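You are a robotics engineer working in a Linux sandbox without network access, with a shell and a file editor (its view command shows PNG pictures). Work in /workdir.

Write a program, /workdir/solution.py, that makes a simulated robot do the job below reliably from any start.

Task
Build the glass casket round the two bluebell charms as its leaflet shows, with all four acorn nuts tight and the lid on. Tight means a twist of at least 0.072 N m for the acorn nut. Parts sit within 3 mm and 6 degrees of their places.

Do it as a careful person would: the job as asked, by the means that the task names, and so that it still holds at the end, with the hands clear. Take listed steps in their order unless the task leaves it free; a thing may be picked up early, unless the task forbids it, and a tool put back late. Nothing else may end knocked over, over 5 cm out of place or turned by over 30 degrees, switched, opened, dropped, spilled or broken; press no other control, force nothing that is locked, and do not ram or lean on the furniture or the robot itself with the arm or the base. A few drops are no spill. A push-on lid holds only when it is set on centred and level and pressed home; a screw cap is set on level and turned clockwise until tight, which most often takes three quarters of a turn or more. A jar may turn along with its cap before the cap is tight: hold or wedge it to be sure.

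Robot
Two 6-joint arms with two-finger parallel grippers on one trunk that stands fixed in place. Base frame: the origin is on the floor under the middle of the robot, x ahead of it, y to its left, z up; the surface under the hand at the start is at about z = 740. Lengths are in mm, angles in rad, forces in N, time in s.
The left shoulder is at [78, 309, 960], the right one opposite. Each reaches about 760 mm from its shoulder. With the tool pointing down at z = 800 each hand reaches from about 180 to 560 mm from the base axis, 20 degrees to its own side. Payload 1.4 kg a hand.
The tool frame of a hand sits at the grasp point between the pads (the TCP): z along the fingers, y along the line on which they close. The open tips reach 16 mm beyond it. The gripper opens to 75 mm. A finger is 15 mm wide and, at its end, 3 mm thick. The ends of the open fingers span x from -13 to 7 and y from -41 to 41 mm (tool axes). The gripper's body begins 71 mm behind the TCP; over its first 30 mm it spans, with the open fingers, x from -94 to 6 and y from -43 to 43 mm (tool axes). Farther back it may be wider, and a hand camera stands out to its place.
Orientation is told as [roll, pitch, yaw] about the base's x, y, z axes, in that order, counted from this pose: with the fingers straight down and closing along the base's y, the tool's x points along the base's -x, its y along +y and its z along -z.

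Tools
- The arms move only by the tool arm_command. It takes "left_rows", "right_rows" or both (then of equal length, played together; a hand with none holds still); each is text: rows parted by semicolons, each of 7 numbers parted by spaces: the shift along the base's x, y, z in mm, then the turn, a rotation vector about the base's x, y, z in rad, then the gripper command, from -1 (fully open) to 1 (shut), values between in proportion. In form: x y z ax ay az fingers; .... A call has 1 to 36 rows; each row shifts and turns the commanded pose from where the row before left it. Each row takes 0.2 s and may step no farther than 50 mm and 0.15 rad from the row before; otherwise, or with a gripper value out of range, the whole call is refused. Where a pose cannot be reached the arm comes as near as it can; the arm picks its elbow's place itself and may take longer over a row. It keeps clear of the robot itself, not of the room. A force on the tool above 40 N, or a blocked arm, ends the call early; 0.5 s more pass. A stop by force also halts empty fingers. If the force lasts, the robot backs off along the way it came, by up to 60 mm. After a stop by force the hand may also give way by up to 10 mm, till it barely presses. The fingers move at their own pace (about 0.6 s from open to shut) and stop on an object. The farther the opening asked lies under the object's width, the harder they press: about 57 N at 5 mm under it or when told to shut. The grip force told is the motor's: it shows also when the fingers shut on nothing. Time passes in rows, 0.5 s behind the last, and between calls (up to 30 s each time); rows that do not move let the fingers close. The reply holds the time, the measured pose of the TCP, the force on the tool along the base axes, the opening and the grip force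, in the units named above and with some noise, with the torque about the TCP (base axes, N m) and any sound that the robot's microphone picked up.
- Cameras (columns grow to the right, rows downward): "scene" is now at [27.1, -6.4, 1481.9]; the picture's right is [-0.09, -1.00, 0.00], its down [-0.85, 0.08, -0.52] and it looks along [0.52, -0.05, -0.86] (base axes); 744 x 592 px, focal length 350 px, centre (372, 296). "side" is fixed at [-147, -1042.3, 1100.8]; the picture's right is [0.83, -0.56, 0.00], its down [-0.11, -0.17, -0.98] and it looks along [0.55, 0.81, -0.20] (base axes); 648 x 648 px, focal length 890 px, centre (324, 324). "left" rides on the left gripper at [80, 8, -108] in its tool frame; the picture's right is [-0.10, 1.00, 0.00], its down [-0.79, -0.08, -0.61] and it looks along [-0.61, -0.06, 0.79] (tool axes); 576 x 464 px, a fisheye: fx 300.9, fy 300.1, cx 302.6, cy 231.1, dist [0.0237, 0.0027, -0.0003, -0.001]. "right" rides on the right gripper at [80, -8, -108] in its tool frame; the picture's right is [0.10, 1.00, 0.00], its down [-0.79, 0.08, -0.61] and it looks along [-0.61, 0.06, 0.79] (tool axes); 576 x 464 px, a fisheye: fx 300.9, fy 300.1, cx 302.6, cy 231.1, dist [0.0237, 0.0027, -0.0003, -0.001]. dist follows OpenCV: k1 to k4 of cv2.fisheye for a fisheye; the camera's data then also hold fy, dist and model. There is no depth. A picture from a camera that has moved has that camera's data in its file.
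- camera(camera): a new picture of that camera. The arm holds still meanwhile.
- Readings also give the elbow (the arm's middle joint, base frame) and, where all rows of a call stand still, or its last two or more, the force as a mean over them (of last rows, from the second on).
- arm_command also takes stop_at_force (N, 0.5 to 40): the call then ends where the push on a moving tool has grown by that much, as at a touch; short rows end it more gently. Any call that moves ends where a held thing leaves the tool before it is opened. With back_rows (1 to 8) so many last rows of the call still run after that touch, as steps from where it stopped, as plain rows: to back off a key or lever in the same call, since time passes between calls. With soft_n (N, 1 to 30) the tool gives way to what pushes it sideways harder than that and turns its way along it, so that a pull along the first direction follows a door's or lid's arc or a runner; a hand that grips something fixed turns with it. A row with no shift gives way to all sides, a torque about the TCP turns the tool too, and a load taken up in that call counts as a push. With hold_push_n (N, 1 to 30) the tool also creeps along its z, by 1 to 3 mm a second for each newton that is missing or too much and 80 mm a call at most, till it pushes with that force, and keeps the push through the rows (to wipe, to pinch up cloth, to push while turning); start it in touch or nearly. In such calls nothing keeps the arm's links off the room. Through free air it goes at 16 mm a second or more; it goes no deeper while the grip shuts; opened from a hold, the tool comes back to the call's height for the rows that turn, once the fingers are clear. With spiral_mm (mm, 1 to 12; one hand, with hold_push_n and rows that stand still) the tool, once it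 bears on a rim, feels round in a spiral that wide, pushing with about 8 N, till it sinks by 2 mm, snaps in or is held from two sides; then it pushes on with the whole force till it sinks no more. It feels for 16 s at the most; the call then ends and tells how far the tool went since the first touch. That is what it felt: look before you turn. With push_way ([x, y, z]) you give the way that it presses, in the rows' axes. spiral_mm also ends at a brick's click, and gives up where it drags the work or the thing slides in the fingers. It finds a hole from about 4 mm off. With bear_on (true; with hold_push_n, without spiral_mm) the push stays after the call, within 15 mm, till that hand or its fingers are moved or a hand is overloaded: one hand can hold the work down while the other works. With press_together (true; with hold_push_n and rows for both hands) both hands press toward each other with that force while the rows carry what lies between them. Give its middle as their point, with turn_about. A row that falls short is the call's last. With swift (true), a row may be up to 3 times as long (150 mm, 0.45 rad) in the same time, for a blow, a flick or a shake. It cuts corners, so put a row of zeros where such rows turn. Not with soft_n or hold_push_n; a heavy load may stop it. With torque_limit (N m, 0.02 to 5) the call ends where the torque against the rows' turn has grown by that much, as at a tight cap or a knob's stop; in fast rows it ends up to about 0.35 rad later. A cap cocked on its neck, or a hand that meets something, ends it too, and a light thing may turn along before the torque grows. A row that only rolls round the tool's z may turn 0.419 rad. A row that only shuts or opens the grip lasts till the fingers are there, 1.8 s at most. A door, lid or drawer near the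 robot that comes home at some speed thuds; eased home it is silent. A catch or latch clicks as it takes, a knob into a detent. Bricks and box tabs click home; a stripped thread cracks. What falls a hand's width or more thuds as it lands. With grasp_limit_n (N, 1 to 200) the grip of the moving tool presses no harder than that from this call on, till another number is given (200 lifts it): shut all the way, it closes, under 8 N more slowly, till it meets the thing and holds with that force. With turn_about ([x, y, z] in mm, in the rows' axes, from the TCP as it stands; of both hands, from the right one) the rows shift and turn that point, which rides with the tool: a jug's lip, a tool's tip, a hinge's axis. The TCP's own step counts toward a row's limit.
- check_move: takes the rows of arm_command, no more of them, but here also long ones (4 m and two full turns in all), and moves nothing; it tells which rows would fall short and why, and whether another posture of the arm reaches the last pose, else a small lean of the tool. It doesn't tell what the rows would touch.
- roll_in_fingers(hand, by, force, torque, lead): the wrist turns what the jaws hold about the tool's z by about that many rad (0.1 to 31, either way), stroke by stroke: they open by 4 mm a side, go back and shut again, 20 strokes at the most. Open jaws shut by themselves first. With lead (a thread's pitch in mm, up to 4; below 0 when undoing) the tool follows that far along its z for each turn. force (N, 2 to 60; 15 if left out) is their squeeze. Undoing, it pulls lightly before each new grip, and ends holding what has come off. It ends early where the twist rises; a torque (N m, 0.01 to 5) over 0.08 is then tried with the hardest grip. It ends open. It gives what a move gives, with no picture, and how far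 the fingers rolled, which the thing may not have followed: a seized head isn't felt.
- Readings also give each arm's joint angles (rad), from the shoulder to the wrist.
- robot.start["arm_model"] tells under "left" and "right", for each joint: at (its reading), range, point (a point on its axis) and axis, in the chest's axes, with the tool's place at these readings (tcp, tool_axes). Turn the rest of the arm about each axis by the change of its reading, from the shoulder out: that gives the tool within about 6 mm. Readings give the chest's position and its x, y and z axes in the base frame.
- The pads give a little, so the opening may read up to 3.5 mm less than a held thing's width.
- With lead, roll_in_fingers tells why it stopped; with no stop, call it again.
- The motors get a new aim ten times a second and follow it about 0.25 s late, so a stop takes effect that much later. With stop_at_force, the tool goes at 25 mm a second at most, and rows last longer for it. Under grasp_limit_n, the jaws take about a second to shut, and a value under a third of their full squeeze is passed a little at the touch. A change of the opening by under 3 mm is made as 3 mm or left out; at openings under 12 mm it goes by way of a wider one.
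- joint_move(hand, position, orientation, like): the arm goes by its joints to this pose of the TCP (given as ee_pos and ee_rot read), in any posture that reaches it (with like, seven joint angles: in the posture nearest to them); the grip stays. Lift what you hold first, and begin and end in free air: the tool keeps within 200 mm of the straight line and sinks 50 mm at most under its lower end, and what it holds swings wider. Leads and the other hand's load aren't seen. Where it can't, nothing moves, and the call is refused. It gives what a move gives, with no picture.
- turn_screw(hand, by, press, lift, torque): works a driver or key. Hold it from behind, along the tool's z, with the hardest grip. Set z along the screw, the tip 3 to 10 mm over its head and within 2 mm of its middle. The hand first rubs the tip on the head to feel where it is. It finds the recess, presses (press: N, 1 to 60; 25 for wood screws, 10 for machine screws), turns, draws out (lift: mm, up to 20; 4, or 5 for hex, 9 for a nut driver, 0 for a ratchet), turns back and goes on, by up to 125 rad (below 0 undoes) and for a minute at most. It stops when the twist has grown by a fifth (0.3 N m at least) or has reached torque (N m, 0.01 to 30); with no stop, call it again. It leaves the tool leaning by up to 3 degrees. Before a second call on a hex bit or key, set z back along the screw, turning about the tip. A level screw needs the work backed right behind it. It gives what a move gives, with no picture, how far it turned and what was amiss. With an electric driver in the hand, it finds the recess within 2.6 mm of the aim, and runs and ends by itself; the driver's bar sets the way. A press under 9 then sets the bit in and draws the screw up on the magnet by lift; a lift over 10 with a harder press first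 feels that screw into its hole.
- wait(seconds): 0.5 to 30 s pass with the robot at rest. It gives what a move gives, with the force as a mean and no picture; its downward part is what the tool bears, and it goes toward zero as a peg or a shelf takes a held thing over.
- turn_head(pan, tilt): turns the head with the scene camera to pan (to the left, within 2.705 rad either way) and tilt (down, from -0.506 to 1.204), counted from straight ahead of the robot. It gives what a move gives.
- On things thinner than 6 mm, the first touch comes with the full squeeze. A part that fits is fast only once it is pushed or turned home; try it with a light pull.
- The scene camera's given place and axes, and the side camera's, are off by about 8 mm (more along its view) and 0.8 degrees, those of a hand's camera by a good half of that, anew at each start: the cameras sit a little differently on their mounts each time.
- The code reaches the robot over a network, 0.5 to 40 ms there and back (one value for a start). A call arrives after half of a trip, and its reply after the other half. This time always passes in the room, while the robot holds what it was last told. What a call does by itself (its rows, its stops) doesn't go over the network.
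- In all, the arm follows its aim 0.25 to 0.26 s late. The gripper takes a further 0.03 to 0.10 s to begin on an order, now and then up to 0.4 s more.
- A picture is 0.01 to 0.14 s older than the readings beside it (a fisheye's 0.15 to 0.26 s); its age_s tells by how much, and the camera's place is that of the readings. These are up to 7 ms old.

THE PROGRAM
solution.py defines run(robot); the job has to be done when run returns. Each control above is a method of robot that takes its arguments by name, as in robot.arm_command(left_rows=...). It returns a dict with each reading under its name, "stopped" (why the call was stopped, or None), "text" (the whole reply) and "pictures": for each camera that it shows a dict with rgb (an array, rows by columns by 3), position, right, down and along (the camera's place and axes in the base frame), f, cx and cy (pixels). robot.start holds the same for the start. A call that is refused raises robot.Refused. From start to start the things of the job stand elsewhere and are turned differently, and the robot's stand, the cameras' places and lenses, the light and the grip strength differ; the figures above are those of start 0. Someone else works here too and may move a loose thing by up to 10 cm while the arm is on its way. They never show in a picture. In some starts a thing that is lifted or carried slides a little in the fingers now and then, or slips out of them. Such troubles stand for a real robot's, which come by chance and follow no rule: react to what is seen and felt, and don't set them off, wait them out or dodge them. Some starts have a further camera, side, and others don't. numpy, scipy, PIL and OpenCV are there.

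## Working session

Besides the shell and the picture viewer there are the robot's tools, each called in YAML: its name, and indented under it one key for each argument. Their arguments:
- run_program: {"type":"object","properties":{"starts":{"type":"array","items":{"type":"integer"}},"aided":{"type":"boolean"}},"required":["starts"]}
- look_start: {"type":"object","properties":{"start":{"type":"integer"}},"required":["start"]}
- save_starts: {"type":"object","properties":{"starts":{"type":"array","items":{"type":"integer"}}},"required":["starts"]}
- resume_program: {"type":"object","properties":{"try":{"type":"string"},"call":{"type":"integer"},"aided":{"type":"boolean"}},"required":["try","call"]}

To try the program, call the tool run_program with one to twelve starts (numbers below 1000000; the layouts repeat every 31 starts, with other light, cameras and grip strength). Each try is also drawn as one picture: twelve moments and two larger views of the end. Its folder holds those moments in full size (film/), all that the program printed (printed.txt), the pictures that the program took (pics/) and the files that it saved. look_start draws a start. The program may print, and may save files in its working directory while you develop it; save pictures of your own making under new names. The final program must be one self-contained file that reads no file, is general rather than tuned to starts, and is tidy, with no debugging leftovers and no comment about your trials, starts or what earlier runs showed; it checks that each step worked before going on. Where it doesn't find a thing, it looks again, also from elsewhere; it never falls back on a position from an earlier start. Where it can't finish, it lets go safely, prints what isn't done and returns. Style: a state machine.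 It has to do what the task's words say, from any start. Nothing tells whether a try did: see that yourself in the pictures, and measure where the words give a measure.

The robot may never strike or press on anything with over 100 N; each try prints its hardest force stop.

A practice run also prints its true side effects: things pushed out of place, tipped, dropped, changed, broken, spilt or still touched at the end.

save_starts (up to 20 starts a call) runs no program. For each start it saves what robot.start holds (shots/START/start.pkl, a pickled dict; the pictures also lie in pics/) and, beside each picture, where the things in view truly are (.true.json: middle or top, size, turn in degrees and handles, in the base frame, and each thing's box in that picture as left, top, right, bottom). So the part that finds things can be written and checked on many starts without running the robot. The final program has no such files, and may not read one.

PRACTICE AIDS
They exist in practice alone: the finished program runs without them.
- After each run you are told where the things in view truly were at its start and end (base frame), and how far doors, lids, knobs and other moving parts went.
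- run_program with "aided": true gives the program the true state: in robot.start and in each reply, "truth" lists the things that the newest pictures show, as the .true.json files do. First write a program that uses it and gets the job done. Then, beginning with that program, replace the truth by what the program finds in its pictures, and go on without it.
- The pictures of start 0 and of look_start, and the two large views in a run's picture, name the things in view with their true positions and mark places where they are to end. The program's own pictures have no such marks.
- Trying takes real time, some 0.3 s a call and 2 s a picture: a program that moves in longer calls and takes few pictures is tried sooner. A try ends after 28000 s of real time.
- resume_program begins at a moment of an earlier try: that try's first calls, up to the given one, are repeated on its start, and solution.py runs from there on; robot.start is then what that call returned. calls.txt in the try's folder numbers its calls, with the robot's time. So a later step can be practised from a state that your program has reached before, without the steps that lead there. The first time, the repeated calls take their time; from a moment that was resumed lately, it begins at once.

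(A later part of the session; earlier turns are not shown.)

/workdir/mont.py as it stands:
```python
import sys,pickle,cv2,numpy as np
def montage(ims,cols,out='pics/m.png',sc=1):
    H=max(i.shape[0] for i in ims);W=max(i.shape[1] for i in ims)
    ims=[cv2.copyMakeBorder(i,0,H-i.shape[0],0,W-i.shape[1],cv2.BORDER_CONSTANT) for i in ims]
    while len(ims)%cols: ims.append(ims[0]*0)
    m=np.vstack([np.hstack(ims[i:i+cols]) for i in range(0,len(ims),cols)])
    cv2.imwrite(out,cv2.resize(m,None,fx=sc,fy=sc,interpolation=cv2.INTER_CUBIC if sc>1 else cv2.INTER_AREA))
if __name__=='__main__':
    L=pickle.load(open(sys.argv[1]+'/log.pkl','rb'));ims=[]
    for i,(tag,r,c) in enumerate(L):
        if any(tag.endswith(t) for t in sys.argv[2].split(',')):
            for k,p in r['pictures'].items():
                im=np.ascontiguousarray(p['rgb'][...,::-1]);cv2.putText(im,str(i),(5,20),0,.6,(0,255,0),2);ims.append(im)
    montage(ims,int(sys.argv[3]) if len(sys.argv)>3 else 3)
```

run_program:
  starts: [217,218,220,222,224,228,231,235,238,240,245,246]
  aided: false

```text
start 217: the program ran to its end; ended at 2950 s after 1828 calls; force stops 0; side effects: none; picture: runs/059_start217/film.png
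truly, at the start (base frame, mm): casket base middle [533.0, 13.0, 773.0], turned -116.0 degrees; velvet cushion middle [390.0, 52.0, 746.0], turned 155.0 degrees; bluebell charm middle [571.0, -310.0, 754.0], turned -86.0 degrees; bluebell charm middle [356.0, -260.0, 749.0], turned 58.0 degrees; long pane middle [608.0, 225.0, 771.0], turned -105.0 degrees; short pane middle [562.0, 237.0, 771.0], turned -105.0 degrees; long pane middle [516.0, 250.0, 771.0], turned -105.0 degrees; short pane middle [469.0, 263.0, 771.0], turned -105.0 degrees; casket rim middle [585.0, -155.0, 759.0], turned -90.0 degrees; casket lid middle [408.0, -147.0, 753.0], turned -18.0 degrees; acorn nut middle [617.0, -306.0, 755.0], turned 154.0 degrees; acorn nut middle [685.0, -240.0, 747.0], turned -150.0 degrees; acorn nut middle [642.0, -256.0, 747.0], turned -6.0 degrees; acorn nut middle [515.0, -321.0, 755.0], turned 73.0 degrees; glass pearl middle [460.0, -495.0, 755.0], turned 0.0 degrees; faceted bead middle [460.0, -445.0, 758.0], turned 0.0 degrees
truly, at the end (base frame, mm): casket base middle [369.0, 16.0, 773.0], turned -91.0 degrees; velvet cushion middle [369.0, 15.0, 758.0], turned 89.0 degrees; bluebell charm middle [362.0, 40.0, 767.0], turned 86.0 degrees; bluebell charm middle [361.0, -11.0, 767.0], turned 87.0 degrees; long pane middle [407.0, 15.0, 775.0], turned -91.0 degrees; short pane middle [368.0, -41.0, 775.0], turned 179.0 degrees; long pane middle [332.0, 16.0, 775.0], turned -91.0 degrees; short pane middle [370.0, 73.0, 775.0], turned -1.0 degrees; casket rim middle [369.0, 16.0, 800.0], turned 90.0 degrees; casket lid middle [370.0, 16.0, 809.0], turned -90.0 degrees; acorn nut middle [405.0, -42.0, 811.0], turned 111.0 degrees; acorn nut middle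 [407.0, 72.0, 811.0], turned -155.0 degrees; acorn nut middle [333.0, 73.0, 811.0], turned -138.0 degrees; acorn nut middle [331.0, -41.0, 811.0], turned -121.0 degrees; glass pearl middle [460.0, -495.0, 755.0], turned 0.0 degrees; faceted bead middle [460.0, -445.0, 758.0], turned 0.0 degrees
fit_nuts: the fingers came down on the nut
fit_nuts: the nut was missed by the fingers
fit_nuts: the fingers came down on the nut
fit_nuts: the fingers came down on the nut
fit_nuts: the fingers came down on the nut

start 218: the program ran to its end; ended at 2213 s after 1330 calls; force stops 0; side effects: none; picture: runs/059_start218/film.png
truly, at the start (base frame, mm): casket base middle [561.0, 133.0, 773.0], turned 59.0 degrees; velvet cushion middle [403.0, 164.0, 746.0], turned 27.0 degrees; bluebell charm middle [355.0, -48.0, 746.0], turned 84.0 degrees; bluebell charm middle [773.0, -202.0, 752.0], turned 159.0 degrees; long pane middle [611.0, 360.0, 771.0], turned -77.0 degrees; short pane middle [564.0, 349.0, 771.0], turned -77.0 degrees; long pane middle [517.0, 338.0, 771.0], turned -77.0 degrees; short pane middle [470.0, 327.0, 771.0], turned -77.0 degrees; casket rim middle [569.0, -56.0, 759.0], turned -96.0 degrees; casket lid middle [449.0, -59.0, 753.0], turned -92.0 degrees; acorn nut middle [344.0, -1.0, 747.0], turned 157.0 degrees; acorn nut middle [373.0, -114.0, 747.0], turned -128.0 degrees; acorn nut middle [368.0, 93.0, 747.0], turned -3.0 degrees; acorn nut middle [548.0, -251.0, 746.0], turned -130.0 degrees; glass pearl middle [460.0, -395.0, 755.0], turned 0.0 degrees; faceted bead middle [460.0, -345.0, 758.0], turned 0.0 degrees
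truly, at the end (base frame, mm): casket base middle [355.0, 2.0, 773.0], turned 88.0 degrees; velvet cushion middle [355.0, 2.0, 758.0], turned -92.0 degrees; bluebell charm middle [345.0, -24.0, 767.0], turned 88.0 degrees; bluebell charm middle [347.0, 27.0, 767.0], turned 89.0 degrees; long pane middle [392.0, 1.0, 775.0], turned 88.0 degrees; short pane middle [353.0, -55.0, 775.0], turned -2.0 degrees; long pane middle [318.0, 3.0, 775.0], turned -92.0 degrees; short pane middle [356.0, 59.0, 775.0], turned -2.0 degrees; casket rim middle [355.0, 3.0, 800.0], turned -92.0 degrees; casket lid middle [401.0, -179.0, 753.0], turned 25.0 degrees; acorn nut middle [320.0, 60.0, 812.0], turned -139.0 degrees; acorn nut middle [316.0, -54.0, 812.0], turned 44.0 degrees; acorn nut middle [394.0, 58.0, 811.0], turned 55.0 degrees; acorn nut middle [547.0, -258.0, 746.0], turned -118.0 degrees; glass pearl middle [460.0, -395.0, 755.0], turned 0.0 degrees; faceted bead middle [461.0, -345.0, 758.0], turned 0.0 degrees
fit_charms: the charm is not in its place
gather_nuts: the fingers came down on the nut
fit_nuts: the fingers came down on the nut
fit_nuts: the fingers came down on the nut
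fit_nuts: the fingers came down on the nut
fit_nuts: the fingers came down on the nut
fit_nuts: the fingers came down on the nut
fit_nuts: the fingers came down on the nut
fit_nuts: the fingers came down on the nut
fit_nuts: the fingers came down on the nut
fit_nuts: the fingers came down on the nut
fit_nuts: the fingers came down on the nut
fit_nuts: the fingers came down on the nut
Not done. Not in place: lid, nut. Nuts tight: 0 of 4.

start 220: the program ran to its end; ended at 3199 s after 2052 calls; force stops 0; side effects: none; picture: runs/059_start220/film.png
truly, at the start (base frame, mm): casket base middle [569.0, 60.0, 773.0], turned 93.0 degrees; velvet cushion middle [460.0, 72.0, 746.0], turned 80.0 degrees; bluebell charm middle [715.0, -251.0, 746.0], turned 82.0 degrees; bluebell charm middle [660.0, -382.0, 746.0], turned 86.0 degrees; long pane middle [509.0, 225.0, 771.0], turned -100.0 degrees; short pane middle [462.0, 233.0, 771.0], turned -100.0 degrees; long pane middle [414.0, 241.0, 771.0], turned -100.0 degrees; short pane middle [367.0, 249.0, 771.0], turned -100.0 degrees; casket rim middle [586.0, -115.0, 759.0], turned -81.0 degrees; casket lid middle [398.0, -65.0, 753.0], turned 165.0 degrees; acorn nut middle [422.0, -248.0, 754.0], turned 59.0 degrees; acorn nut middle [353.0, -335.0, 747.0], turned 147.0 degrees; acorn nut middle [492.0, -306.0, 746.0], turned -142.0 degrees; acorn nut middle [530.0, -209.0, 749.0], turned 82.0 degrees; pane board middle [438.0, 237.0, 750.0], turned -100.0 degrees; glass pearl middle [460.0, -495.0, 755.0], turned 0.0 degrees
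truly, at the end (base frame, mm): casket base middle [368.0, 18.0, 773.0], turned 85.0 degrees; velvet cushion middle [368.0, 18.0, 758.0], turned 86.0 degrees; bluebell charm middle [375.0, -8.0, 767.0], turned -89.0 degrees; bluebell charm middle [380.0, 43.0, 767.0], turned -91.0 degrees; long pane middle [331.0, 21.0, 775.0], turned -95.0 degrees; short pane middle [363.0, -39.0, 775.0], turned -5.0 degrees; long pane middle [405.0, 15.0, 775.0], turned -95.0 degrees; short pane middle [373.0, 74.0, 775.0], turned -5.0 degrees; casket rim middle [368.0, 18.0, 800.0], turned -95.0 degrees; casket lid middle [368.0, 19.0, 809.0], turned 85.0 degrees; acorn nut middle [399.0, -42.0, 811.0], turned -94.0 degrees; acorn nut middle [326.0, -36.0, 811.0], turned -7.0 degrees; acorn nut middle [410.0, 71.0, 811.0], turned -33.0 degrees; acorn nut middle [336.0, 78.0, 811.0], turned 86.0 degrees; glass pearl middle [460.0, -495.0, 755.0], turned 0.0 degrees; faceted bead middle [460.0, -445.0, 758.0], turned 0.0 degrees
fit_nuts: the nut is not where it was

start 222: the program ran to its end; ended at 3541 s after 2136 calls; force stops 0; side effects: none; picture: runs/059_start222/film.png
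truly, at the start (base frame, mm): casket base middle [518.0, -110.0, 773.0], turned 74.0 degrees; velvet cushion middle [429.0, 38.0, 746.0], turned 167.0 degrees; bluebell charm middle [192.0, -228.0, 754.0], turned -46.0 degrees; bluebell charm middle [301.0, -410.0, 754.0], turned -113.0 degrees; long pane middle [694.0, 50.0, 771.0], turned -121.0 degrees; short pane middle [653.0, 75.0, 771.0], turned -121.0 degrees; long pane middle [611.0, 99.0, 771.0], turned -121.0 degrees; short pane middle [570.0, 124.0, 771.0], turned -121.0 degrees; casket rim middle [390.0, -267.0, 759.0], turned -133.0 degrees; casket lid middle [327.0, -156.0, 753.0], turned -132.0 degrees; acorn nut middle [402.0, -449.0, 747.0], turned 19.0 degrees; acorn nut middle [305.0, -47.0, 747.0], turned 100.0 degrees; acorn nut middle [517.0, -472.0, 747.0], turned 44.0 degrees; acorn nut middle [349.0, 1.0, 747.0], turned 81.0 degrees; acorn board middle [258.0, -343.0, 744.0], turned -137.0 degrees; spare green bead middle [191.0, -396.0, 758.0], turned -45.0 degrees
truly, at the end (base frame, mm): casket base middle [333.0, -73.0, 773.0], turned 61.0 degrees; velvet cushion middle [333.0, -73.0, 758.0], turned -118.0 degrees; bluebell charm middle [315.0, -91.0, 767.0], turned 61.0 degrees; bluebell charm middle [338.0, -45.0, 767.0], turned 66.0 degrees; long pane middle [366.0, -91.0, 775.0], turned -119.0 degrees; short pane middle [306.0, -123.0, 775.0], turned 151.0 degrees; long pane middle [301.0, -55.0, 775.0], turned 61.0 degrees; short pane middle [361.0, -23.0, 775.0], turned 151.0 degrees; casket rim middle [332.0, -73.0, 800.0], turned -119.0 degrees; casket lid middle [332.0, -73.0, 809.0], turned -119.0 degrees; acorn nut middle [273.0, -105.0, 811.0], turned -116.0 degrees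; acorn nut middle [328.0, -5.0, 811.0], turned -47.0 degrees; acorn nut middle [393.0, -41.0, 811.0], turned -135.0 degrees; acorn nut middle [338.0, -141.0, 811.0], turned -92.0 degrees; faceted bead middle [159.0, -506.0, 758.0], turned -45.0 degrees; fluted bead middle [195.0, -470.0, 752.0], turned -45.0 degrees
fit_charms: the charm is not in its place
fit_nuts: the nut has shifted in the fingers
tighten_nuts: the right hand misses the rim

start 224: the program ran to its end; ended at 2978 s after 1879 calls; force stops 0; side effects: none; picture: runs/059_start224/film.png
truly, at the start (base frame, mm): casket base middle [556.0, 195.0, 773.0], turned -2.0 degrees; velvet cushion middle [380.0, 198.0, 746.0], turned -60.0 degrees; bluebell charm middle [372.0, -183.0, 753.0], turned 78.0 degrees; bluebell charm middle [683.0, -122.0, 746.0], turned -160.0 degrees; long pane middle [566.0, 377.0, 771.0], turned -108.0 degrees; short pane middle [520.0, 392.0, 771.0], turned -108.0 degrees; long pane middle [475.0, 407.0, 771.0], turned -108.0 degrees; short pane middle [429.0, 422.0, 771.0], turned -108.0 degrees; casket rim middle [585.0, -5.0, 759.0], turned -90.0 degrees; casket lid middle [402.0, -10.0, 753.0], turned -163.0 degrees; acorn nut middle [344.0, 114.0, 747.0], turned 142.0 degrees; acorn nut middle [606.0, 106.0, 747.0], turned -17.0 degrees; acorn nut middle [537.0, -104.0, 755.0], turned -52.0 degrees; acorn nut middle [493.0, -28.0, 747.0], turned -153.0 degrees; glass pearl middle [460.0, -345.0, 755.0], turned 0.0 degrees; faceted bead middle [460.0, -295.0, 758.0], turned 0.0 degrees
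truly, at the end (base frame, mm): casket base middle [371.0, 13.0, 773.0], turned -92.0 degrees; velvet cushion middle [372.0, 13.0, 758.0], turned -92.0 degrees; bluebell charm middle [380.0, -15.0, 767.0], turned -110.0 degrees; bluebell charm middle [382.0, 41.0, 767.0], turned -89.0 degrees; long pane middle [335.0, 14.0, 775.0], turned -93.0 degrees; short pane middle [369.0, -44.0, 775.0], turned 178.0 degrees; long pane middle [409.0, 11.0, 775.0], turned 87.0 degrees; short pane middle [374.0, 70.0, 775.0], turned 178.0 degrees; casket rim middle [372.0, 12.0, 800.0], turned -92.0 degrees; casket lid middle [372.0, 12.0, 809.0], turned -92.0 degrees; acorn nut middle [411.0, 68.0, 811.0], turned 26.0 degrees; acorn nut middle [337.0, 71.0, 811.0], turned -138.0 degrees; acorn nut middle [332.0, -43.0, 811.0], turned -114.0 degrees; acorn nut middle [406.0, -46.0, 811.0], turned -25.0 degrees; glass pearl middle [460.0, -345.0, 755.0], turned 0.0 degrees; pane board middle [495.0, 400.0, 750.0], turned -108.0 degrees
fit_charms: the charm is not in its place

start 228: the program ran to its end; ended at 2839 s after 1791 calls; force stops 0; side effects: none; picture: runs/059_start228/film.png
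truly, at the start (base frame, mm): casket base middle [547.0, -21.0, 773.0], turned -103.0 degrees; velvet cushion middle [400.0, 11.0, 746.0], turned -30.0 degrees; bluebell charm middle [343.0, -83.0, 746.0], turned -81.0 degrees; bluebell charm middle [572.0, -337.0, 754.0], turned -141.0 degrees; long pane middle [599.0, 194.0, 771.0], turned -73.0 degrees; short pane middle [553.0, 179.0, 771.0], turned -73.0 degrees; long pane middle [507.0, 165.0, 771.0], turned -73.0 degrees; short pane middle [461.0, 150.0, 771.0], turned -73.0 degrees; casket rim middle [574.0, -191.0, 759.0], turned -91.0 degrees; casket lid middle [460.0, -220.0, 753.0], turned -79.0 degrees; acorn nut middle [693.0, -265.0, 747.0], turned -137.0 degrees; acorn nut middle [370.0, -178.0, 747.0], turned -122.0 degrees; acorn nut middle [341.0, -247.0, 747.0], turned 162.0 degrees; acorn nut middle [704.0, -219.0, 747.0], turned 28.0 degrees; acorn board middle [514.0, -356.0, 744.0], turned -95.0 degrees; fluted bead middle [460.0, -445.0, 752.0], turned 0.0 degrees
truly, at the end (base frame, mm): casket base middle [371.0, 25.0, 773.0], turned -91.0 degrees; velvet cushion middle [371.0, 24.0, 758.0], turned -91.0 degrees; bluebell charm middle [379.0, -3.0, 767.0], turned -99.0 degrees; bluebell charm middle [381.0, 50.0, 767.0], turned -93.0 degrees; long pane middle [334.0, 25.0, 775.0], turned 89.0 degrees; short pane middle [370.0, -32.0, 775.0], turned -1.0 degrees; long pane middle [408.0, 24.0, 775.0], turned -91.0 degrees; short pane middle [372.0, 82.0, 775.0], turned -1.0 degrees; casket rim middle [372.0, 26.0, 800.0], turned -91.0 degrees; casket lid middle [372.0, 26.0, 809.0], turned -90.0 degrees; acorn nut middle [334.0, 82.0, 811.0], turned -130.0 degrees; acorn nut middle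 [333.0, -32.0, 811.0], turned -25.0 degrees; acorn nut middle [407.0, -32.0, 811.0], turned 18.0 degrees; acorn nut middle [408.0, 82.0, 811.0], turned -142.0 degrees; faceted bead middle [460.0, -495.0, 758.0], turned 0.0 degrees; glass pearl middle [460.0, -545.0, 755.0], turned 0.0 degrees

start 231: the program ran to its end; ended at 4010 s after 2520 calls; force stops 0; side effects: none; picture: runs/059_start231/film.png
truly, at the start (base frame, mm): casket base middle [550.0, 83.0, 773.0], turned 80.0 degrees; velvet cushion middle [382.0, 40.0, 746.0], turned 90.0 degrees; bluebell charm middle [429.0, -229.0, 754.0], turned -11.0 degrees; bluebell charm middle [354.0, -67.0, 746.0], turned -136.0 degrees; long pane middle [502.0, 321.0, 771.0], turned -60.0 degrees; short pane middle [461.0, 297.0, 771.0], turned -60.0 degrees; long pane middle [420.0, 273.0, 771.0], turned -60.0 degrees; short pane middle [378.0, 248.0, 771.0], turned -60.0 degrees; casket rim middle [589.0, -80.0, 759.0], turned -89.0 degrees; casket lid middle [440.0, -105.0, 753.0], turned -90.0 degrees; acorn nut middle [505.0, -77.0, 747.0], turned -125.0 degrees; acorn nut middle [541.0, -250.0, 754.0], turned -133.0 degrees; acorn nut middle [334.0, -237.0, 747.0], turned -71.0 degrees; acorn nut middle [506.0, -161.0, 747.0], turned -78.0 degrees; glass pearl middle [460.0, -445.0, 755.0], turned 0.0 degrees; faceted bead middle [460.0, -395.0, 758.0], turned 0.0 degrees
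truly, at the end (base frame, mm): casket base middle [365.0, 14.0, 773.0], turned 89.0 degrees; velvet cushion middle [366.0, 15.0, 758.0], turned 89.0 degrees; bluebell charm middle [376.0, 45.0, 767.0], turned 85.0 degrees; bluebell charm middle [375.0, -10.0, 767.0], turned -90.0 degrees; long pane middle [329.0, 15.0, 775.0], turned -91.0 degrees; short pane middle [365.0, -42.0, 775.0], turned -1.0 degrees; long pane middle [403.0, 14.0, 775.0], turned -91.0 degrees; short pane middle [367.0, 72.0, 775.0], turned -1.0 degrees; casket rim middle [366.0, 14.0, 800.0], turned -91.0 degrees; casket lid middle [366.0, 14.0, 809.0], turned 89.0 degrees; acorn nut middle [329.0, 72.0, 811.0], turned 154.0 degrees; acorn nut middle [403.0, 71.0, 811.0], turned -125.0 degrees; acorn nut middle [328.0, -42.0, 811.0], turned -92.0 degrees; acorn nut middle [402.0, -43.0, 811.0], turned -19.0 degrees; glass pearl middle [460.0, -445.0, 755.0], turned 0.0 degrees; faceted bead middle [460.0, -395.0, 758.0], turned 0.0 degrees
fit_cushion: the cushion is not in its place
fit_charms: the charm is not in its place
fit_charms: the charm was missed by the fingers
recover: not found: a charm
recover: not found: a charm
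fit_charms: the charm is not where it was
fit_charms: the charm is not where it was
fit_charms: the charm was missed by the fingers
fit_charms: the charm was missed by the fingers

start 235: the program ran to its end; ended at 2921 s after 1836 calls; force stops 0; side effects: none; picture: runs/059_start235/film.png
truly, at the start (base frame, mm): casket base middle [515.0, 72.0, 773.0], turned 84.0 degrees; velvet cushion middle [338.0, 69.0, 746.0], turned 167.0 degrees; bluebell charm middle [316.0, -429.0, 746.0], turned -140.0 degrees; bluebell charm middle [376.0, -192.0, 746.0], turned 12.0 degrees; long pane middle [547.0, 271.0, 771.0], turned -74.0 degrees; short pane middle [501.0, 258.0, 771.0], turned -74.0 degrees; long pane middle [455.0, 245.0, 771.0], turned -74.0 degrees; short pane middle [408.0, 232.0, 771.0], turned -74.0 degrees; casket rim middle [532.0, -138.0, 759.0], turned -79.0 degrees; casket lid middle [392.0, -105.0, 753.0], turned -180.0 degrees; acorn nut middle [413.0, 5.0, 747.0], turned -8.0 degrees; acorn nut middle [501.0, -255.0, 755.0], turned -154.0 degrees; acorn nut middle [531.0, -278.0, 755.0], turned 108.0 degrees; acorn nut middle [679.0, -256.0, 747.0], turned -155.0 degrees; faceted bead middle [410.0, -445.0, 758.0], turned 0.0 degrees; glass pearl middle [410.0, -495.0, 755.0], turned 0.0 degrees
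truly, at the end (base frame, mm): casket base middle [326.0, 23.0, 773.0], turned 87.0 degrees; velvet cushion middle [327.0, 24.0, 758.0], turned 87.0 degrees; bluebell charm middle [335.0, -2.0, 767.0], turned -88.0 degrees; bluebell charm middle [338.0, 50.0, 767.0], turned -91.0 degrees; long pane middle [290.0, 25.0, 775.0], turned 87.0 degrees; short pane middle [330.0, 80.0, 775.0], turned -3.0 degrees; long pane middle [364.0, 21.0, 775.0], turned -93.0 degrees; short pane middle [323.0, -33.0, 775.0], turned -3.0 degrees; casket rim middle [327.0, 23.0, 800.0], turned -93.0 degrees; casket lid middle [326.0, 23.0, 809.0], turned 87.0 degrees; acorn nut middle [366.0, 78.0, 811.0], turned 135.0 degrees; acorn nut middle [360.0, -36.0, 811.0], turned 115.0 degrees; acorn nut middle [286.0, -32.0, 811.0], turned -51.0 degrees; acorn nut middle [293.0, 82.0, 811.0], turned 171.0 degrees; glass pearl middle [410.0, -495.0, 755.0], turned 0.0 degrees; faceted bead middle [410.0, -445.0, 758.0], turned 0.0 degrees
fit_charms: the charm is not in its place
fit_nuts: the nut slipped out of the fingers

start 238: the program ran to its end; ended at 2951 s after 1897 calls; force stops 0; side effects: none; picture: runs/059_start238/film.png
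truly, at the start (base frame, mm): casket base middle [469.0, 159.0, 773.0], turned -65.0 degrees; velvet cushion middle [303.0, 257.0, 746.0], turned -98.0 degrees; bluebell charm middle [599.0, -164.0, 746.0], turned 148.0 degrees; bluebell charm middle [375.0, -169.0, 754.0], turned 32.0 degrees; long pane middle [534.0, 374.0, 771.0], turned -82.0 degrees; short pane middle [487.0, 368.0, 771.0], turned -82.0 degrees; long pane middle [439.0, 361.0, 771.0], turned -82.0 degrees; short pane middle [392.0, 354.0, 771.0], turned -82.0 degrees; casket rim middle [534.0, -37.0, 759.0], turned -91.0 degrees; casket lid middle [399.0, -57.0, 753.0], turned -93.0 degrees; acorn nut middle [531.0, -228.0, 755.0], turned 102.0 degrees; acorn nut middle [306.0, 122.0, 747.0], turned 118.0 degrees; acorn nut middle [498.0, -202.0, 755.0], turned 146.0 degrees; acorn nut middle [345.0, 78.0, 747.0], turned 16.0 degrees; glass pearl middle [410.0, -395.0, 755.0], turned 0.0 degrees; faceted bead middle [410.0, -345.0, 758.0], turned 0.0 degrees
truly, at the end (base frame, mm): casket base middle [323.0, -20.0, 773.0], turned -93.0 degrees; velvet cushion middle [323.0, -19.0, 758.0], turned 86.0 degrees; bluebell charm middle [317.0, 9.0, 767.0], turned 79.0 degrees; bluebell charm middle [313.0, -44.0, 767.0], turned 84.0 degrees; long pane middle [360.0, -22.0, 775.0], turned -93.0 degrees; short pane middle [320.0, -77.0, 775.0], turned -3.0 degrees; long pane middle [286.0, -18.0, 775.0], turned -93.0 degrees; short pane middle [326.0, 38.0, 775.0], turned -3.0 degrees; casket rim middle [323.0, -20.0, 800.0], turned -93.0 degrees; casket lid middle [323.0, -20.0, 809.0], turned -92.0 degrees; acorn nut middle [284.0, -75.0, 811.0], turned -69.0 degrees; acorn nut middle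 [363.0, 35.0, 811.0], turned 34.0 degrees; acorn nut middle [358.0, -78.0, 811.0], turned 163.0 degrees; acorn nut middle [289.0, 39.0, 811.0], turned 113.0 degrees; glass pearl middle [410.0, -395.0, 755.0], turned 0.0 degrees; faceted bead middle [410.0, -345.0, 758.0], turned 0.0 degrees

start 240: the program ran to its end; ended at 2871 s after 1824 calls; force stops 0; side effects: none; picture: runs/059_start240/film.png
truly, at the start (base frame, mm): casket base middle [527.0, 94.0, 773.0], turned 102.0 degrees; velvet cushion middle [397.0, 102.0, 746.0], turned 82.0 degrees; bluebell charm middle [328.0, 4.0, 746.0], turned 14.0 degrees; bluebell charm middle [607.0, -264.0, 754.0], turned 75.0 degrees; long pane middle [505.0, 305.0, 771.0], turned -95.0 degrees; short pane middle [457.0, 309.0, 771.0], turned -95.0 degrees; long pane middle [410.0, 314.0, 771.0], turned -95.0 degrees; short pane middle [362.0, 318.0, 771.0], turned -95.0 degrees; casket rim middle [535.0, -105.0, 759.0], turned -90.0 degrees; casket lid middle [420.0, -119.0, 753.0], turned 93.0 degrees; acorn nut middle [318.0, -239.0, 747.0], turned 87.0 degrees; acorn nut middle [448.0, 0.0, 747.0], turned -95.0 degrees; acorn nut middle [288.0, -148.0, 747.0], turned -58.0 degrees; acorn nut middle [404.0, -20.0, 747.0], turned 89.0 degrees; pane board middle [433.0, 311.0, 750.0], turned -95.0 degrees; acorn board middle [494.0, -246.0, 744.0], turned -98.0 degrees
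truly, at the end (base frame, mm): casket base middle [325.0, 20.0, 773.0], turned 88.0 degrees; velvet cushion middle [325.0, 20.0, 758.0], turned 88.0 degrees; bluebell charm middle [333.0, -4.0, 767.0], turned -90.0 degrees; bluebell charm middle [334.0, 47.0, 767.0], turned -89.0 degrees; long pane middle [288.0, 22.0, 775.0], turned -92.0 degrees; short pane middle [322.0, -37.0, 775.0], turned -2.0 degrees; long pane middle [362.0, 18.0, 775.0], turned -92.0 degrees; short pane middle [327.0, 77.0, 775.0], turned 178.0 degrees; casket rim middle [325.0, 20.0, 800.0], turned -93.0 degrees; casket lid middle [325.0, 20.0, 809.0], turned 87.0 degrees; acorn nut middle [359.0, -38.0, 811.0], turned -11.0 degrees; acorn nut middle [290.0, 79.0, 811.0], turned -32.0 degrees; acorn nut middle [285.0, -35.0, 811.0], turned -34.0 degrees; acorn nut middle [364.0, 76.0, 811.0], turned 122.0 degrees; glass pearl middle [410.0, -445.0, 755.0], turned 0.0 degrees; faceted bead middle [410.0, -395.0, 758.0], turned 0.0 degrees
fit_nuts: the nut is not where it was

start 245: the program ran to its end; ended at 3120 s after 1960 calls; force stops 0; side effects: none; picture: runs/059_start245/film.png
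truly, at the start (base frame, mm): casket base middle [579.0, 60.0, 773.0], turned -77.0 degrees; velvet cushion middle [435.0, 79.0, 746.0], turned -79.0 degrees; bluebell charm middle [351.0, -369.0, 746.0], turned -57.0 degrees; bluebell charm middle [665.0, -249.0, 748.0], turned 71.0 degrees; long pane middle [536.0, 307.0, 771.0], turned -61.0 degrees; short pane middle [493.0, 284.0, 771.0], turned -61.0 degrees; long pane middle [451.0, 261.0, 771.0], turned -61.0 degrees; short pane middle [409.0, 238.0, 771.0], turned -61.0 degrees; casket rim middle [585.0, -105.0, 759.0], turned -90.0 degrees; casket lid middle [372.0, -79.0, 753.0], turned 0.0 degrees; acorn nut middle [708.0, -339.0, 747.0], turned 122.0 degrees; acorn nut middle [464.0, -48.0, 747.0], turned -163.0 degrees; acorn nut middle [493.0, -109.0, 747.0], turned 168.0 degrees; acorn nut middle [340.0, -226.0, 747.0], turned 155.0 degrees; acorn board middle [510.0, -245.0, 744.0], turned -90.0 degrees; fluted bead middle [460.0, -345.0, 752.0], turned 0.0 degrees
truly, at the end (base frame, mm): casket base middle [370.0, 7.0, 773.0], turned -96.0 degrees; velvet cushion middle [370.0, 7.0, 758.0], turned -96.0 degrees; bluebell charm middle [376.0, -19.0, 767.0], turned -95.0 degrees; bluebell charm middle [382.0, 32.0, 767.0], turned -97.0 degrees; long pane middle [333.0, 11.0, 775.0], turned 84.0 degrees; short pane middle [364.0, -50.0, 775.0], turned -6.0 degrees; long pane middle [407.0, 3.0, 775.0], turned -96.0 degrees; short pane middle [376.0, 63.0, 775.0], turned -6.0 degrees; casket rim middle [370.0, 6.0, 800.0], turned -96.0 degrees; casket lid middle [369.0, 7.0, 809.0], turned -96.0 degrees; acorn nut middle [339.0, 67.0, 811.0], turned -98.0 degrees; acorn nut middle [412.0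, 59.0, 811.0], turned 77.0 degrees; acorn nut middle [400.0, -54.0, 811.0], turned -115.0 degrees; acorn nut middle [327.0, -46.0, 811.0], turned -70.0 degrees; glass pearl middle [460.0, -445.0, 755.0], turned 0.0 degrees; faceted bead middle [460.0, -395.0, 758.0], turned 0.0 degrees
fit_charms: the charm is not in its place
fit_charms: the charm is not in its place

start 246: the program ran to its end; ended at 3316 s after 2028 calls; force stops 0; side effects: none; picture: runs/059_start246/film.png
truly, at the start (base frame, mm): casket base middle [528.0, 109.0, 773.0], turned 1.0 degrees; velvet cushion middle [381.0, 189.0, 746.0], turned -98.0 degrees; bluebell charm middle [305.0, -247.0, 746.0], turned 149.0 degrees; bluebell charm middle [758.0, -160.0, 746.0], turned 41.0 degrees; long pane middle [540.0, 374.0, 771.0], turned -83.0 degrees; short pane middle [493.0, 368.0, 771.0], turned -83.0 degrees; long pane middle [445.0, 362.0, 771.0], turned -83.0 degrees; short pane middle [398.0, 356.0, 771.0], turned -83.0 degrees; casket rim middle [521.0, -51.0, 759.0], turned -79.0 degrees; casket lid middle [355.0, -68.0, 753.0], turned -90.0 degrees; acorn nut middle [306.0, 29.0, 747.0], turned -69.0 degrees; acorn nut middle [585.0, -194.0, 755.0], turned 38.0 degrees; acorn nut middle [320.0, 73.0, 747.0], turned -62.0 degrees; acorn nut middle [351.0, 31.0, 747.0], turned 137.0 degrees; acorn board middle [460.0, -195.0, 744.0], turned -90.0 degrees; rim board middle [521.0, -51.0, 748.0], turned -79.0 degrees
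truly, at the end (base frame, mm): casket base middle [333.0, -32.0, 773.0], turned 83.0 degrees; velvet cushion middle [334.0, -31.0, 758.0], turned -97.0 degrees; bluebell charm middle [322.0, -54.0, 767.0], turned 81.0 degrees; bluebell charm middle [329.0, -3.0, 767.0], turned 81.0 degrees; long pane middle [370.0, -36.0, 775.0], turned -97.0 degrees; short pane middle [326.0, -88.0, 775.0], turned -7.0 degrees; long pane middle [297.0, -27.0, 775.0], turned -97.0 degrees; short pane middle [340.0, 25.0, 775.0], turned 173.0 degrees; casket rim middle [333.0, -32.0, 800.0], turned 83.0 degrees; casket lid middle [333.0, -32.0, 809.0], turned -97.0 degrees; acorn nut middle [363.0, -93.0, 811.0], turned -165.0 degrees; acorn nut middle [290.0, -84.0, 811.0], turned -136.0 degrees; acorn nut middle [303.0, 29.0, 811.0], turned -167.0 degrees; acorn nut middle [377.0, 20.0, 811.0], turned -178.0 degrees; glass pearl middle [410.0, -395.0, 755.0], turned 0.0 degrees; faceted bead middle [410.0, -345.0, 758.0], turned 0.0 degrees
fit_charms: the charm is not where it was
fit_nuts: the nut is not where it was
```

```bash
cd /workdir; ls runs/059_start224 runs/059_start224/film; ls runs/059_start224/pics | wc -l; ls runs/059_start224/pics | head; head -c 1500 runs/059_start224/calls.txt; cat lib.py
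```

```text
runs/059_start224:
calls.txt
film
film.png
pics
printed.txt
solution.py

runs/059_start224/film:
00_0s.png
01_75s.png
02_129s.png
03_290s.png
04_456s.png
05_790s.png
06_980s.png
07_1348s.png
08_1660s.png
09_2282s.png
10_2665s.png
11_2978s.png
442
000_left.json
000_left.png
000_right.json
000_right.png
000_scene.json
000_scene.png
000_side.json
000_side.png
009_scene.json
009_scene.png
1 0.6 s check_move
2 1.3 s joint_move
3 5.0 s arm_command
4 5.8 s joint_move
5 9.1 s arm_command
6 10.3 s turn_head
7 10.4 s camera
8 16.2 s arm_command
9 16.3 s camera
10 19.4 s arm_command
11 19.4 s camera
12 23.0 s arm_command
13 23.0 s camera
14 27.1 s arm_command
15 27.1 s camera
16 31.4 s arm_command
17 31.4 s camera
18 35.7 s arm_command
19 35.7 s camera
20 41.0 s arm_command
21 41.0 s camera
22 44.6 s arm_command
23 44.6 s camera
24 48.9 s arm_command
25 48.9 s camera
26 55.2 s arm_command
27 61.0 s arm_command
28 61.0 s camera
29 63.9 s arm_command
30 63.9 s camera
31 67.6 s arm_command
32 67.6 s camera
33 71.4 s arm_command
34 71.4 s camera
35 74.9 s arm_command
36 74.9 s camera
37 78.3 s arm_command
38 78.3 s camera
39 82.1 s arm_command
40 82.1 s camera
41 85.8 s arm_command
42 85.8 s camera
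43 90.6 s arm_command
44 90.6 s camera
45 99.3 s arm_command
46 100.6 s arm_command
47 101.6 s turn_head
48 101.6 s camera
49 107.3 s joint_move
50 114.2 s arm_command
51 114.2 s camera
52 122.8 s arm_command
53 122.8 s camera
54 129.4 s arm_command
55 129.4 s camera
56 134.2 s arm_command
57 134.2 s camera
58 139.2 s arm_command
59 140.0 s joint_move
60 145.9 s arm_command
61 145.9 s camera
62 153.2 s arm_command
63 153.2 s camera
64 160.8 s arm_command
65 167.8 s arm_command
66 167.8 s camera
67 169.0 s joint_move
68 173.3 s arm_command
69 173.3 s camera
70 178.0 s arm_command
71 178.0 s camera
72 182.9 s arm_command
73 182.9 s camera
74 189.5 s arm_command
75 194.5 s arm_coimport glob,pickle,json,sys,os,time
for f in sorted(glob.glob('/workdir/src/*.py')): exec(compile(open(f).read(),f,'exec'))
np.set_printoptions(precision=2,suppress=True,linewidth=170)
from mont import montage
def show(T): return '(%.1f %.1f %.1f yaw %.1f slant %.1f)'%(*T[:3,3],heading(T)/DEG,slant(T)/DEG)
_logs={}
def logof(run):
    if run not in _logs: _logs[run]={e['index']:e for e in pickle.load(open(f'/workdir/runs/{run}/log.pkl','rb'))}
    return _logs[run]
def getview(run,i):
    e=logof(run)[i]
    if 'rgb' not in e['lens']: return oldview(run,i)
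    v=View({**e['lens'],'rgb':cv2.imdecode(e['lens']['rgb'],1)});v.pose=e['pose'];v.e=e;v.gap=e['gap'];v.tool=e['tool'];v.index=i
    v.things={}
    for k,T in e['things']: v.things.setdefault(k,[]).append(T)
    for s in gripper_solids(e['gap']): v.hide(apply(inv(e['mount']),s))
    return v
def dif(A,B):
    e=between(A,B);return '(%.2f %.2f %.2f | %.2f %.2f %.2f)'%(*e[:3],*e[3:]/DEG)
def bgr(v): return np.ascontiguousarray(v.rgb[...,::-1])
def sheet(run,idx,cols=3,sc=1):
    ims=[]
    for i in idx or logof(run):
        a=bgr(getview(run,i));cv2.putText(a,str(i),(5,22),0,.7,(0,0,255),2);ims.append(a)
    montage(ims,cols,sc=sc)
def picfile(run,i):
    calls=[l.split() for l in open(f'/workdir/runs/{run}/calls.txt')];cams=[int(c[0]) for c in calls if 'camera' in c]
    fs=sorted([f for f in glob.glob(f'/workdir/runs/{run}/pics/*.png') if int(os.path.basename(f).split('_')[0])>0],key=lambda f:int(os.path.basename(f).split('_')[0]))
    if len(fs)==len(cams): return fs[cams.index(i)]
    p=logof(run)[i]['lens']['position']
    return min(fs,key=lambda f:norm(np.array(json.load(open(f[:-4]+'.json')).get('position',(0,0,0)))-p))
def oldview(run,i):
    e=logof(run)[i];f=picfile(run,i)
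    v=View({**e['lens'],'rgb':np.ascontiguousarray(cv2.imread(f)[...,::-1])});v.pose=e['pose'];v.e=e
    if 'mount' in e:
        v.gap=e['gap']
        for s in gripper_solids(e['gap']): v.hide(apply(inv(e['mount']),s))
    return v
def zoom(v,box,s,gain=1.3):
    x0,y0,x1,y1=box
    a=cv2.warpAffine(np.ascontiguousarray(v.rgb[...,::-1]),np.array([[1/s,0,x0],[0,1/s,y0]]),(int((x1-x0)*s),int((y1-y0)*s)),flags=cv2.INTER_CUBIC|cv2.WARP_INVERSE_MAP)
    return (255*(a/255.)**(1/gain)).astype(np.uint8)
def dots(a,uv,box,s,col,r=1):
    for u in np.reshape(uv,(-1,2)): cv2.circle(a,tuple(np.round((u-box[:2])*s*8).astype(int)),int(8*r),col,-1,cv2.LINE_AA,3)
def draw(v,shape,T,s=None,box=None,gain=1.3,W=750):
    P,uv,t,n=edge_pixels(v,shape,T);off,st=nearest_edges(v,uv,t,n,2,1)
    box=np.array((*(uv.min(0)-10),*(uv.max(0)+10)) if box is None else box,float)
    s=s or W/max(box[2]-box[0],(box[3]-box[1])*1.3)
    a=zoom(v,box,s,gain);ok=(abs(off)<.7)&(st>0);dots(a,uv[ok],box,s,(0,255,0));dots(a,uv[~ok],box,s,(0,0,255));return a
def moves(run,lo=0,hi=1e9):
    for m in pickle.load(open(f'/workdir/runs/{run}/moves.pkl','rb')):
        if lo<=m['call']<=hi:
            s=1 if m['arm']=='left' else -1
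            a=forward(s,m['qa']);r=forward(s,m['q'])
            print(m['call'],m['arm'][0],'K' if m['known'] else '?',m['n'],m['hold'],np.round(m['pose'][:3,3],1),'lag',np.round(r[:3,3]-a[:3,3],1),'F',m['force'],m['gap'],m['opt'] or '')
def load(path):
    G=globals()
    class U(pickle.Unpickler):
        def persistent_load(s,i): return None if i in('!robot','!none') or type(i) is tuple else G[i]
    return U(open('/workdir/runs/'+path,'rb')).load()[1]
def plot(sc,extra=(),s=1.0,pts=()):
    a=np.full((int(800*s),int(1300*s),3),255,np.uint8)
    px=lambda P:np.round(np.c_[(550-P[:,1])*s,(900-P[:,0])*s]).astype(np.int32)
    if sc.outline is not None: cv2.polylines(a,[px(np.array(sc.outline))],True,(255,120,0),1)
    for side in(1,-1):
        for r in(460,525,680): cv2.circle(a,tuple(px(shoulder(side)[None])[0].tolist()),int(r*s),(220,220,220),1)
    for t in list(sc.things)+list(extra):
        for lo,hi in t.solids: cv2.polylines(a,[cv2.convexHull(px(apply(t.pose,box_corners(lo,hi))))],True,(0,0,255) if t in extra else (0,0,0) if t.kind in SOLIDS else (0,150,0),1)
    for p in pts: cv2.circle(a,tuple(px(np.array(p)[None])[0].tolist()),3,(255,0,255),-1)
    return a
def world(v):
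    sc=Scene();sc.things=[Thing(k,T) for k,T in v.e['things']];b=sc.one('base')
    for t in sc.things:
        s=inv(b.pose)@t.pose
        if t is not b and t.kind in('cushion','charm','long pane','short pane','rim','nut') and (abs(s[:2,3])<(62,42)).all() and 5<s[2,3]<63 and not(v.e['hold'] is not None and norm((v.tool@v.e['hold'])[:3,3]-t.place)<4 and v.gap<60): b.parts[t]=s
    return sc
def heldthing(v,sc): return min(sc.things,key=lambda t:norm((v.tool@v.e['hold'])[:3,3]-t.place))
def isheld(v,sc):
    if v.e['hold'] is None or v.gap>62: return None
    h=heldthing(v,sc);return h if norm((v.tool@v.e['hold'])[:3,3]-h.place)<.01 else None
def upgrade(w):
    old=w.__dict__.pop('seated',[])
    for t in w.scene.things:
        t.__dict__.setdefault('seated',t in old);t.__dict__.setdefault('failures',[]);t.__dict__.setdefault('drags',0);t.__dict__.setdefault('doubtful',False)
    w.__dict__.setdefault('comebacks',0);w.__dict__.setdefault('bad_sites',[]);w.__dict__.setdefault('usual_cost',4)
    if not w.scene.all('guard'): w.scene.add('guard',np.eye(4))
    w.__dict__.setdefault('uncoverings',0);w.__dict__.setdefault('forgotten',[]);w.__dict__.setdefault('vain_searches',0)
    return w
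_load=load
def load(path):
    w,s=_load(path);return upgrade(w),s
def upgrade_arms(w):
    if len(w.left.errors)==25: return
    for a in w.arms:
        a.errors=np.r_[a.errors,np.zeros(6)];a.middle=np.array([400.,300*a.side,950]);_,points,axes=chain(a.side,inverse(a.side,hand_pose(a.middle,0))[0]);a.trim=np.cross(axes,points-a.middle).T
    if w.sightings:
        old=np.array(w.anchors)[:,:3].copy()
        for _ in range(3): w._solve()
        T=rigid_match(old,np.array(w.anchors)[:,:3])
        for t in w.scene.things+[w.site]*bool(w.site):
            if t.kind not in('slab','guard'): t.pose=T@t.pose
        w.head_error=T@w.head_error;w.scene.outline=apply(T,np.c_[w.scene.outline,0*w.scene.outline[:,0]])[:,:2].astype(np.float32)
```

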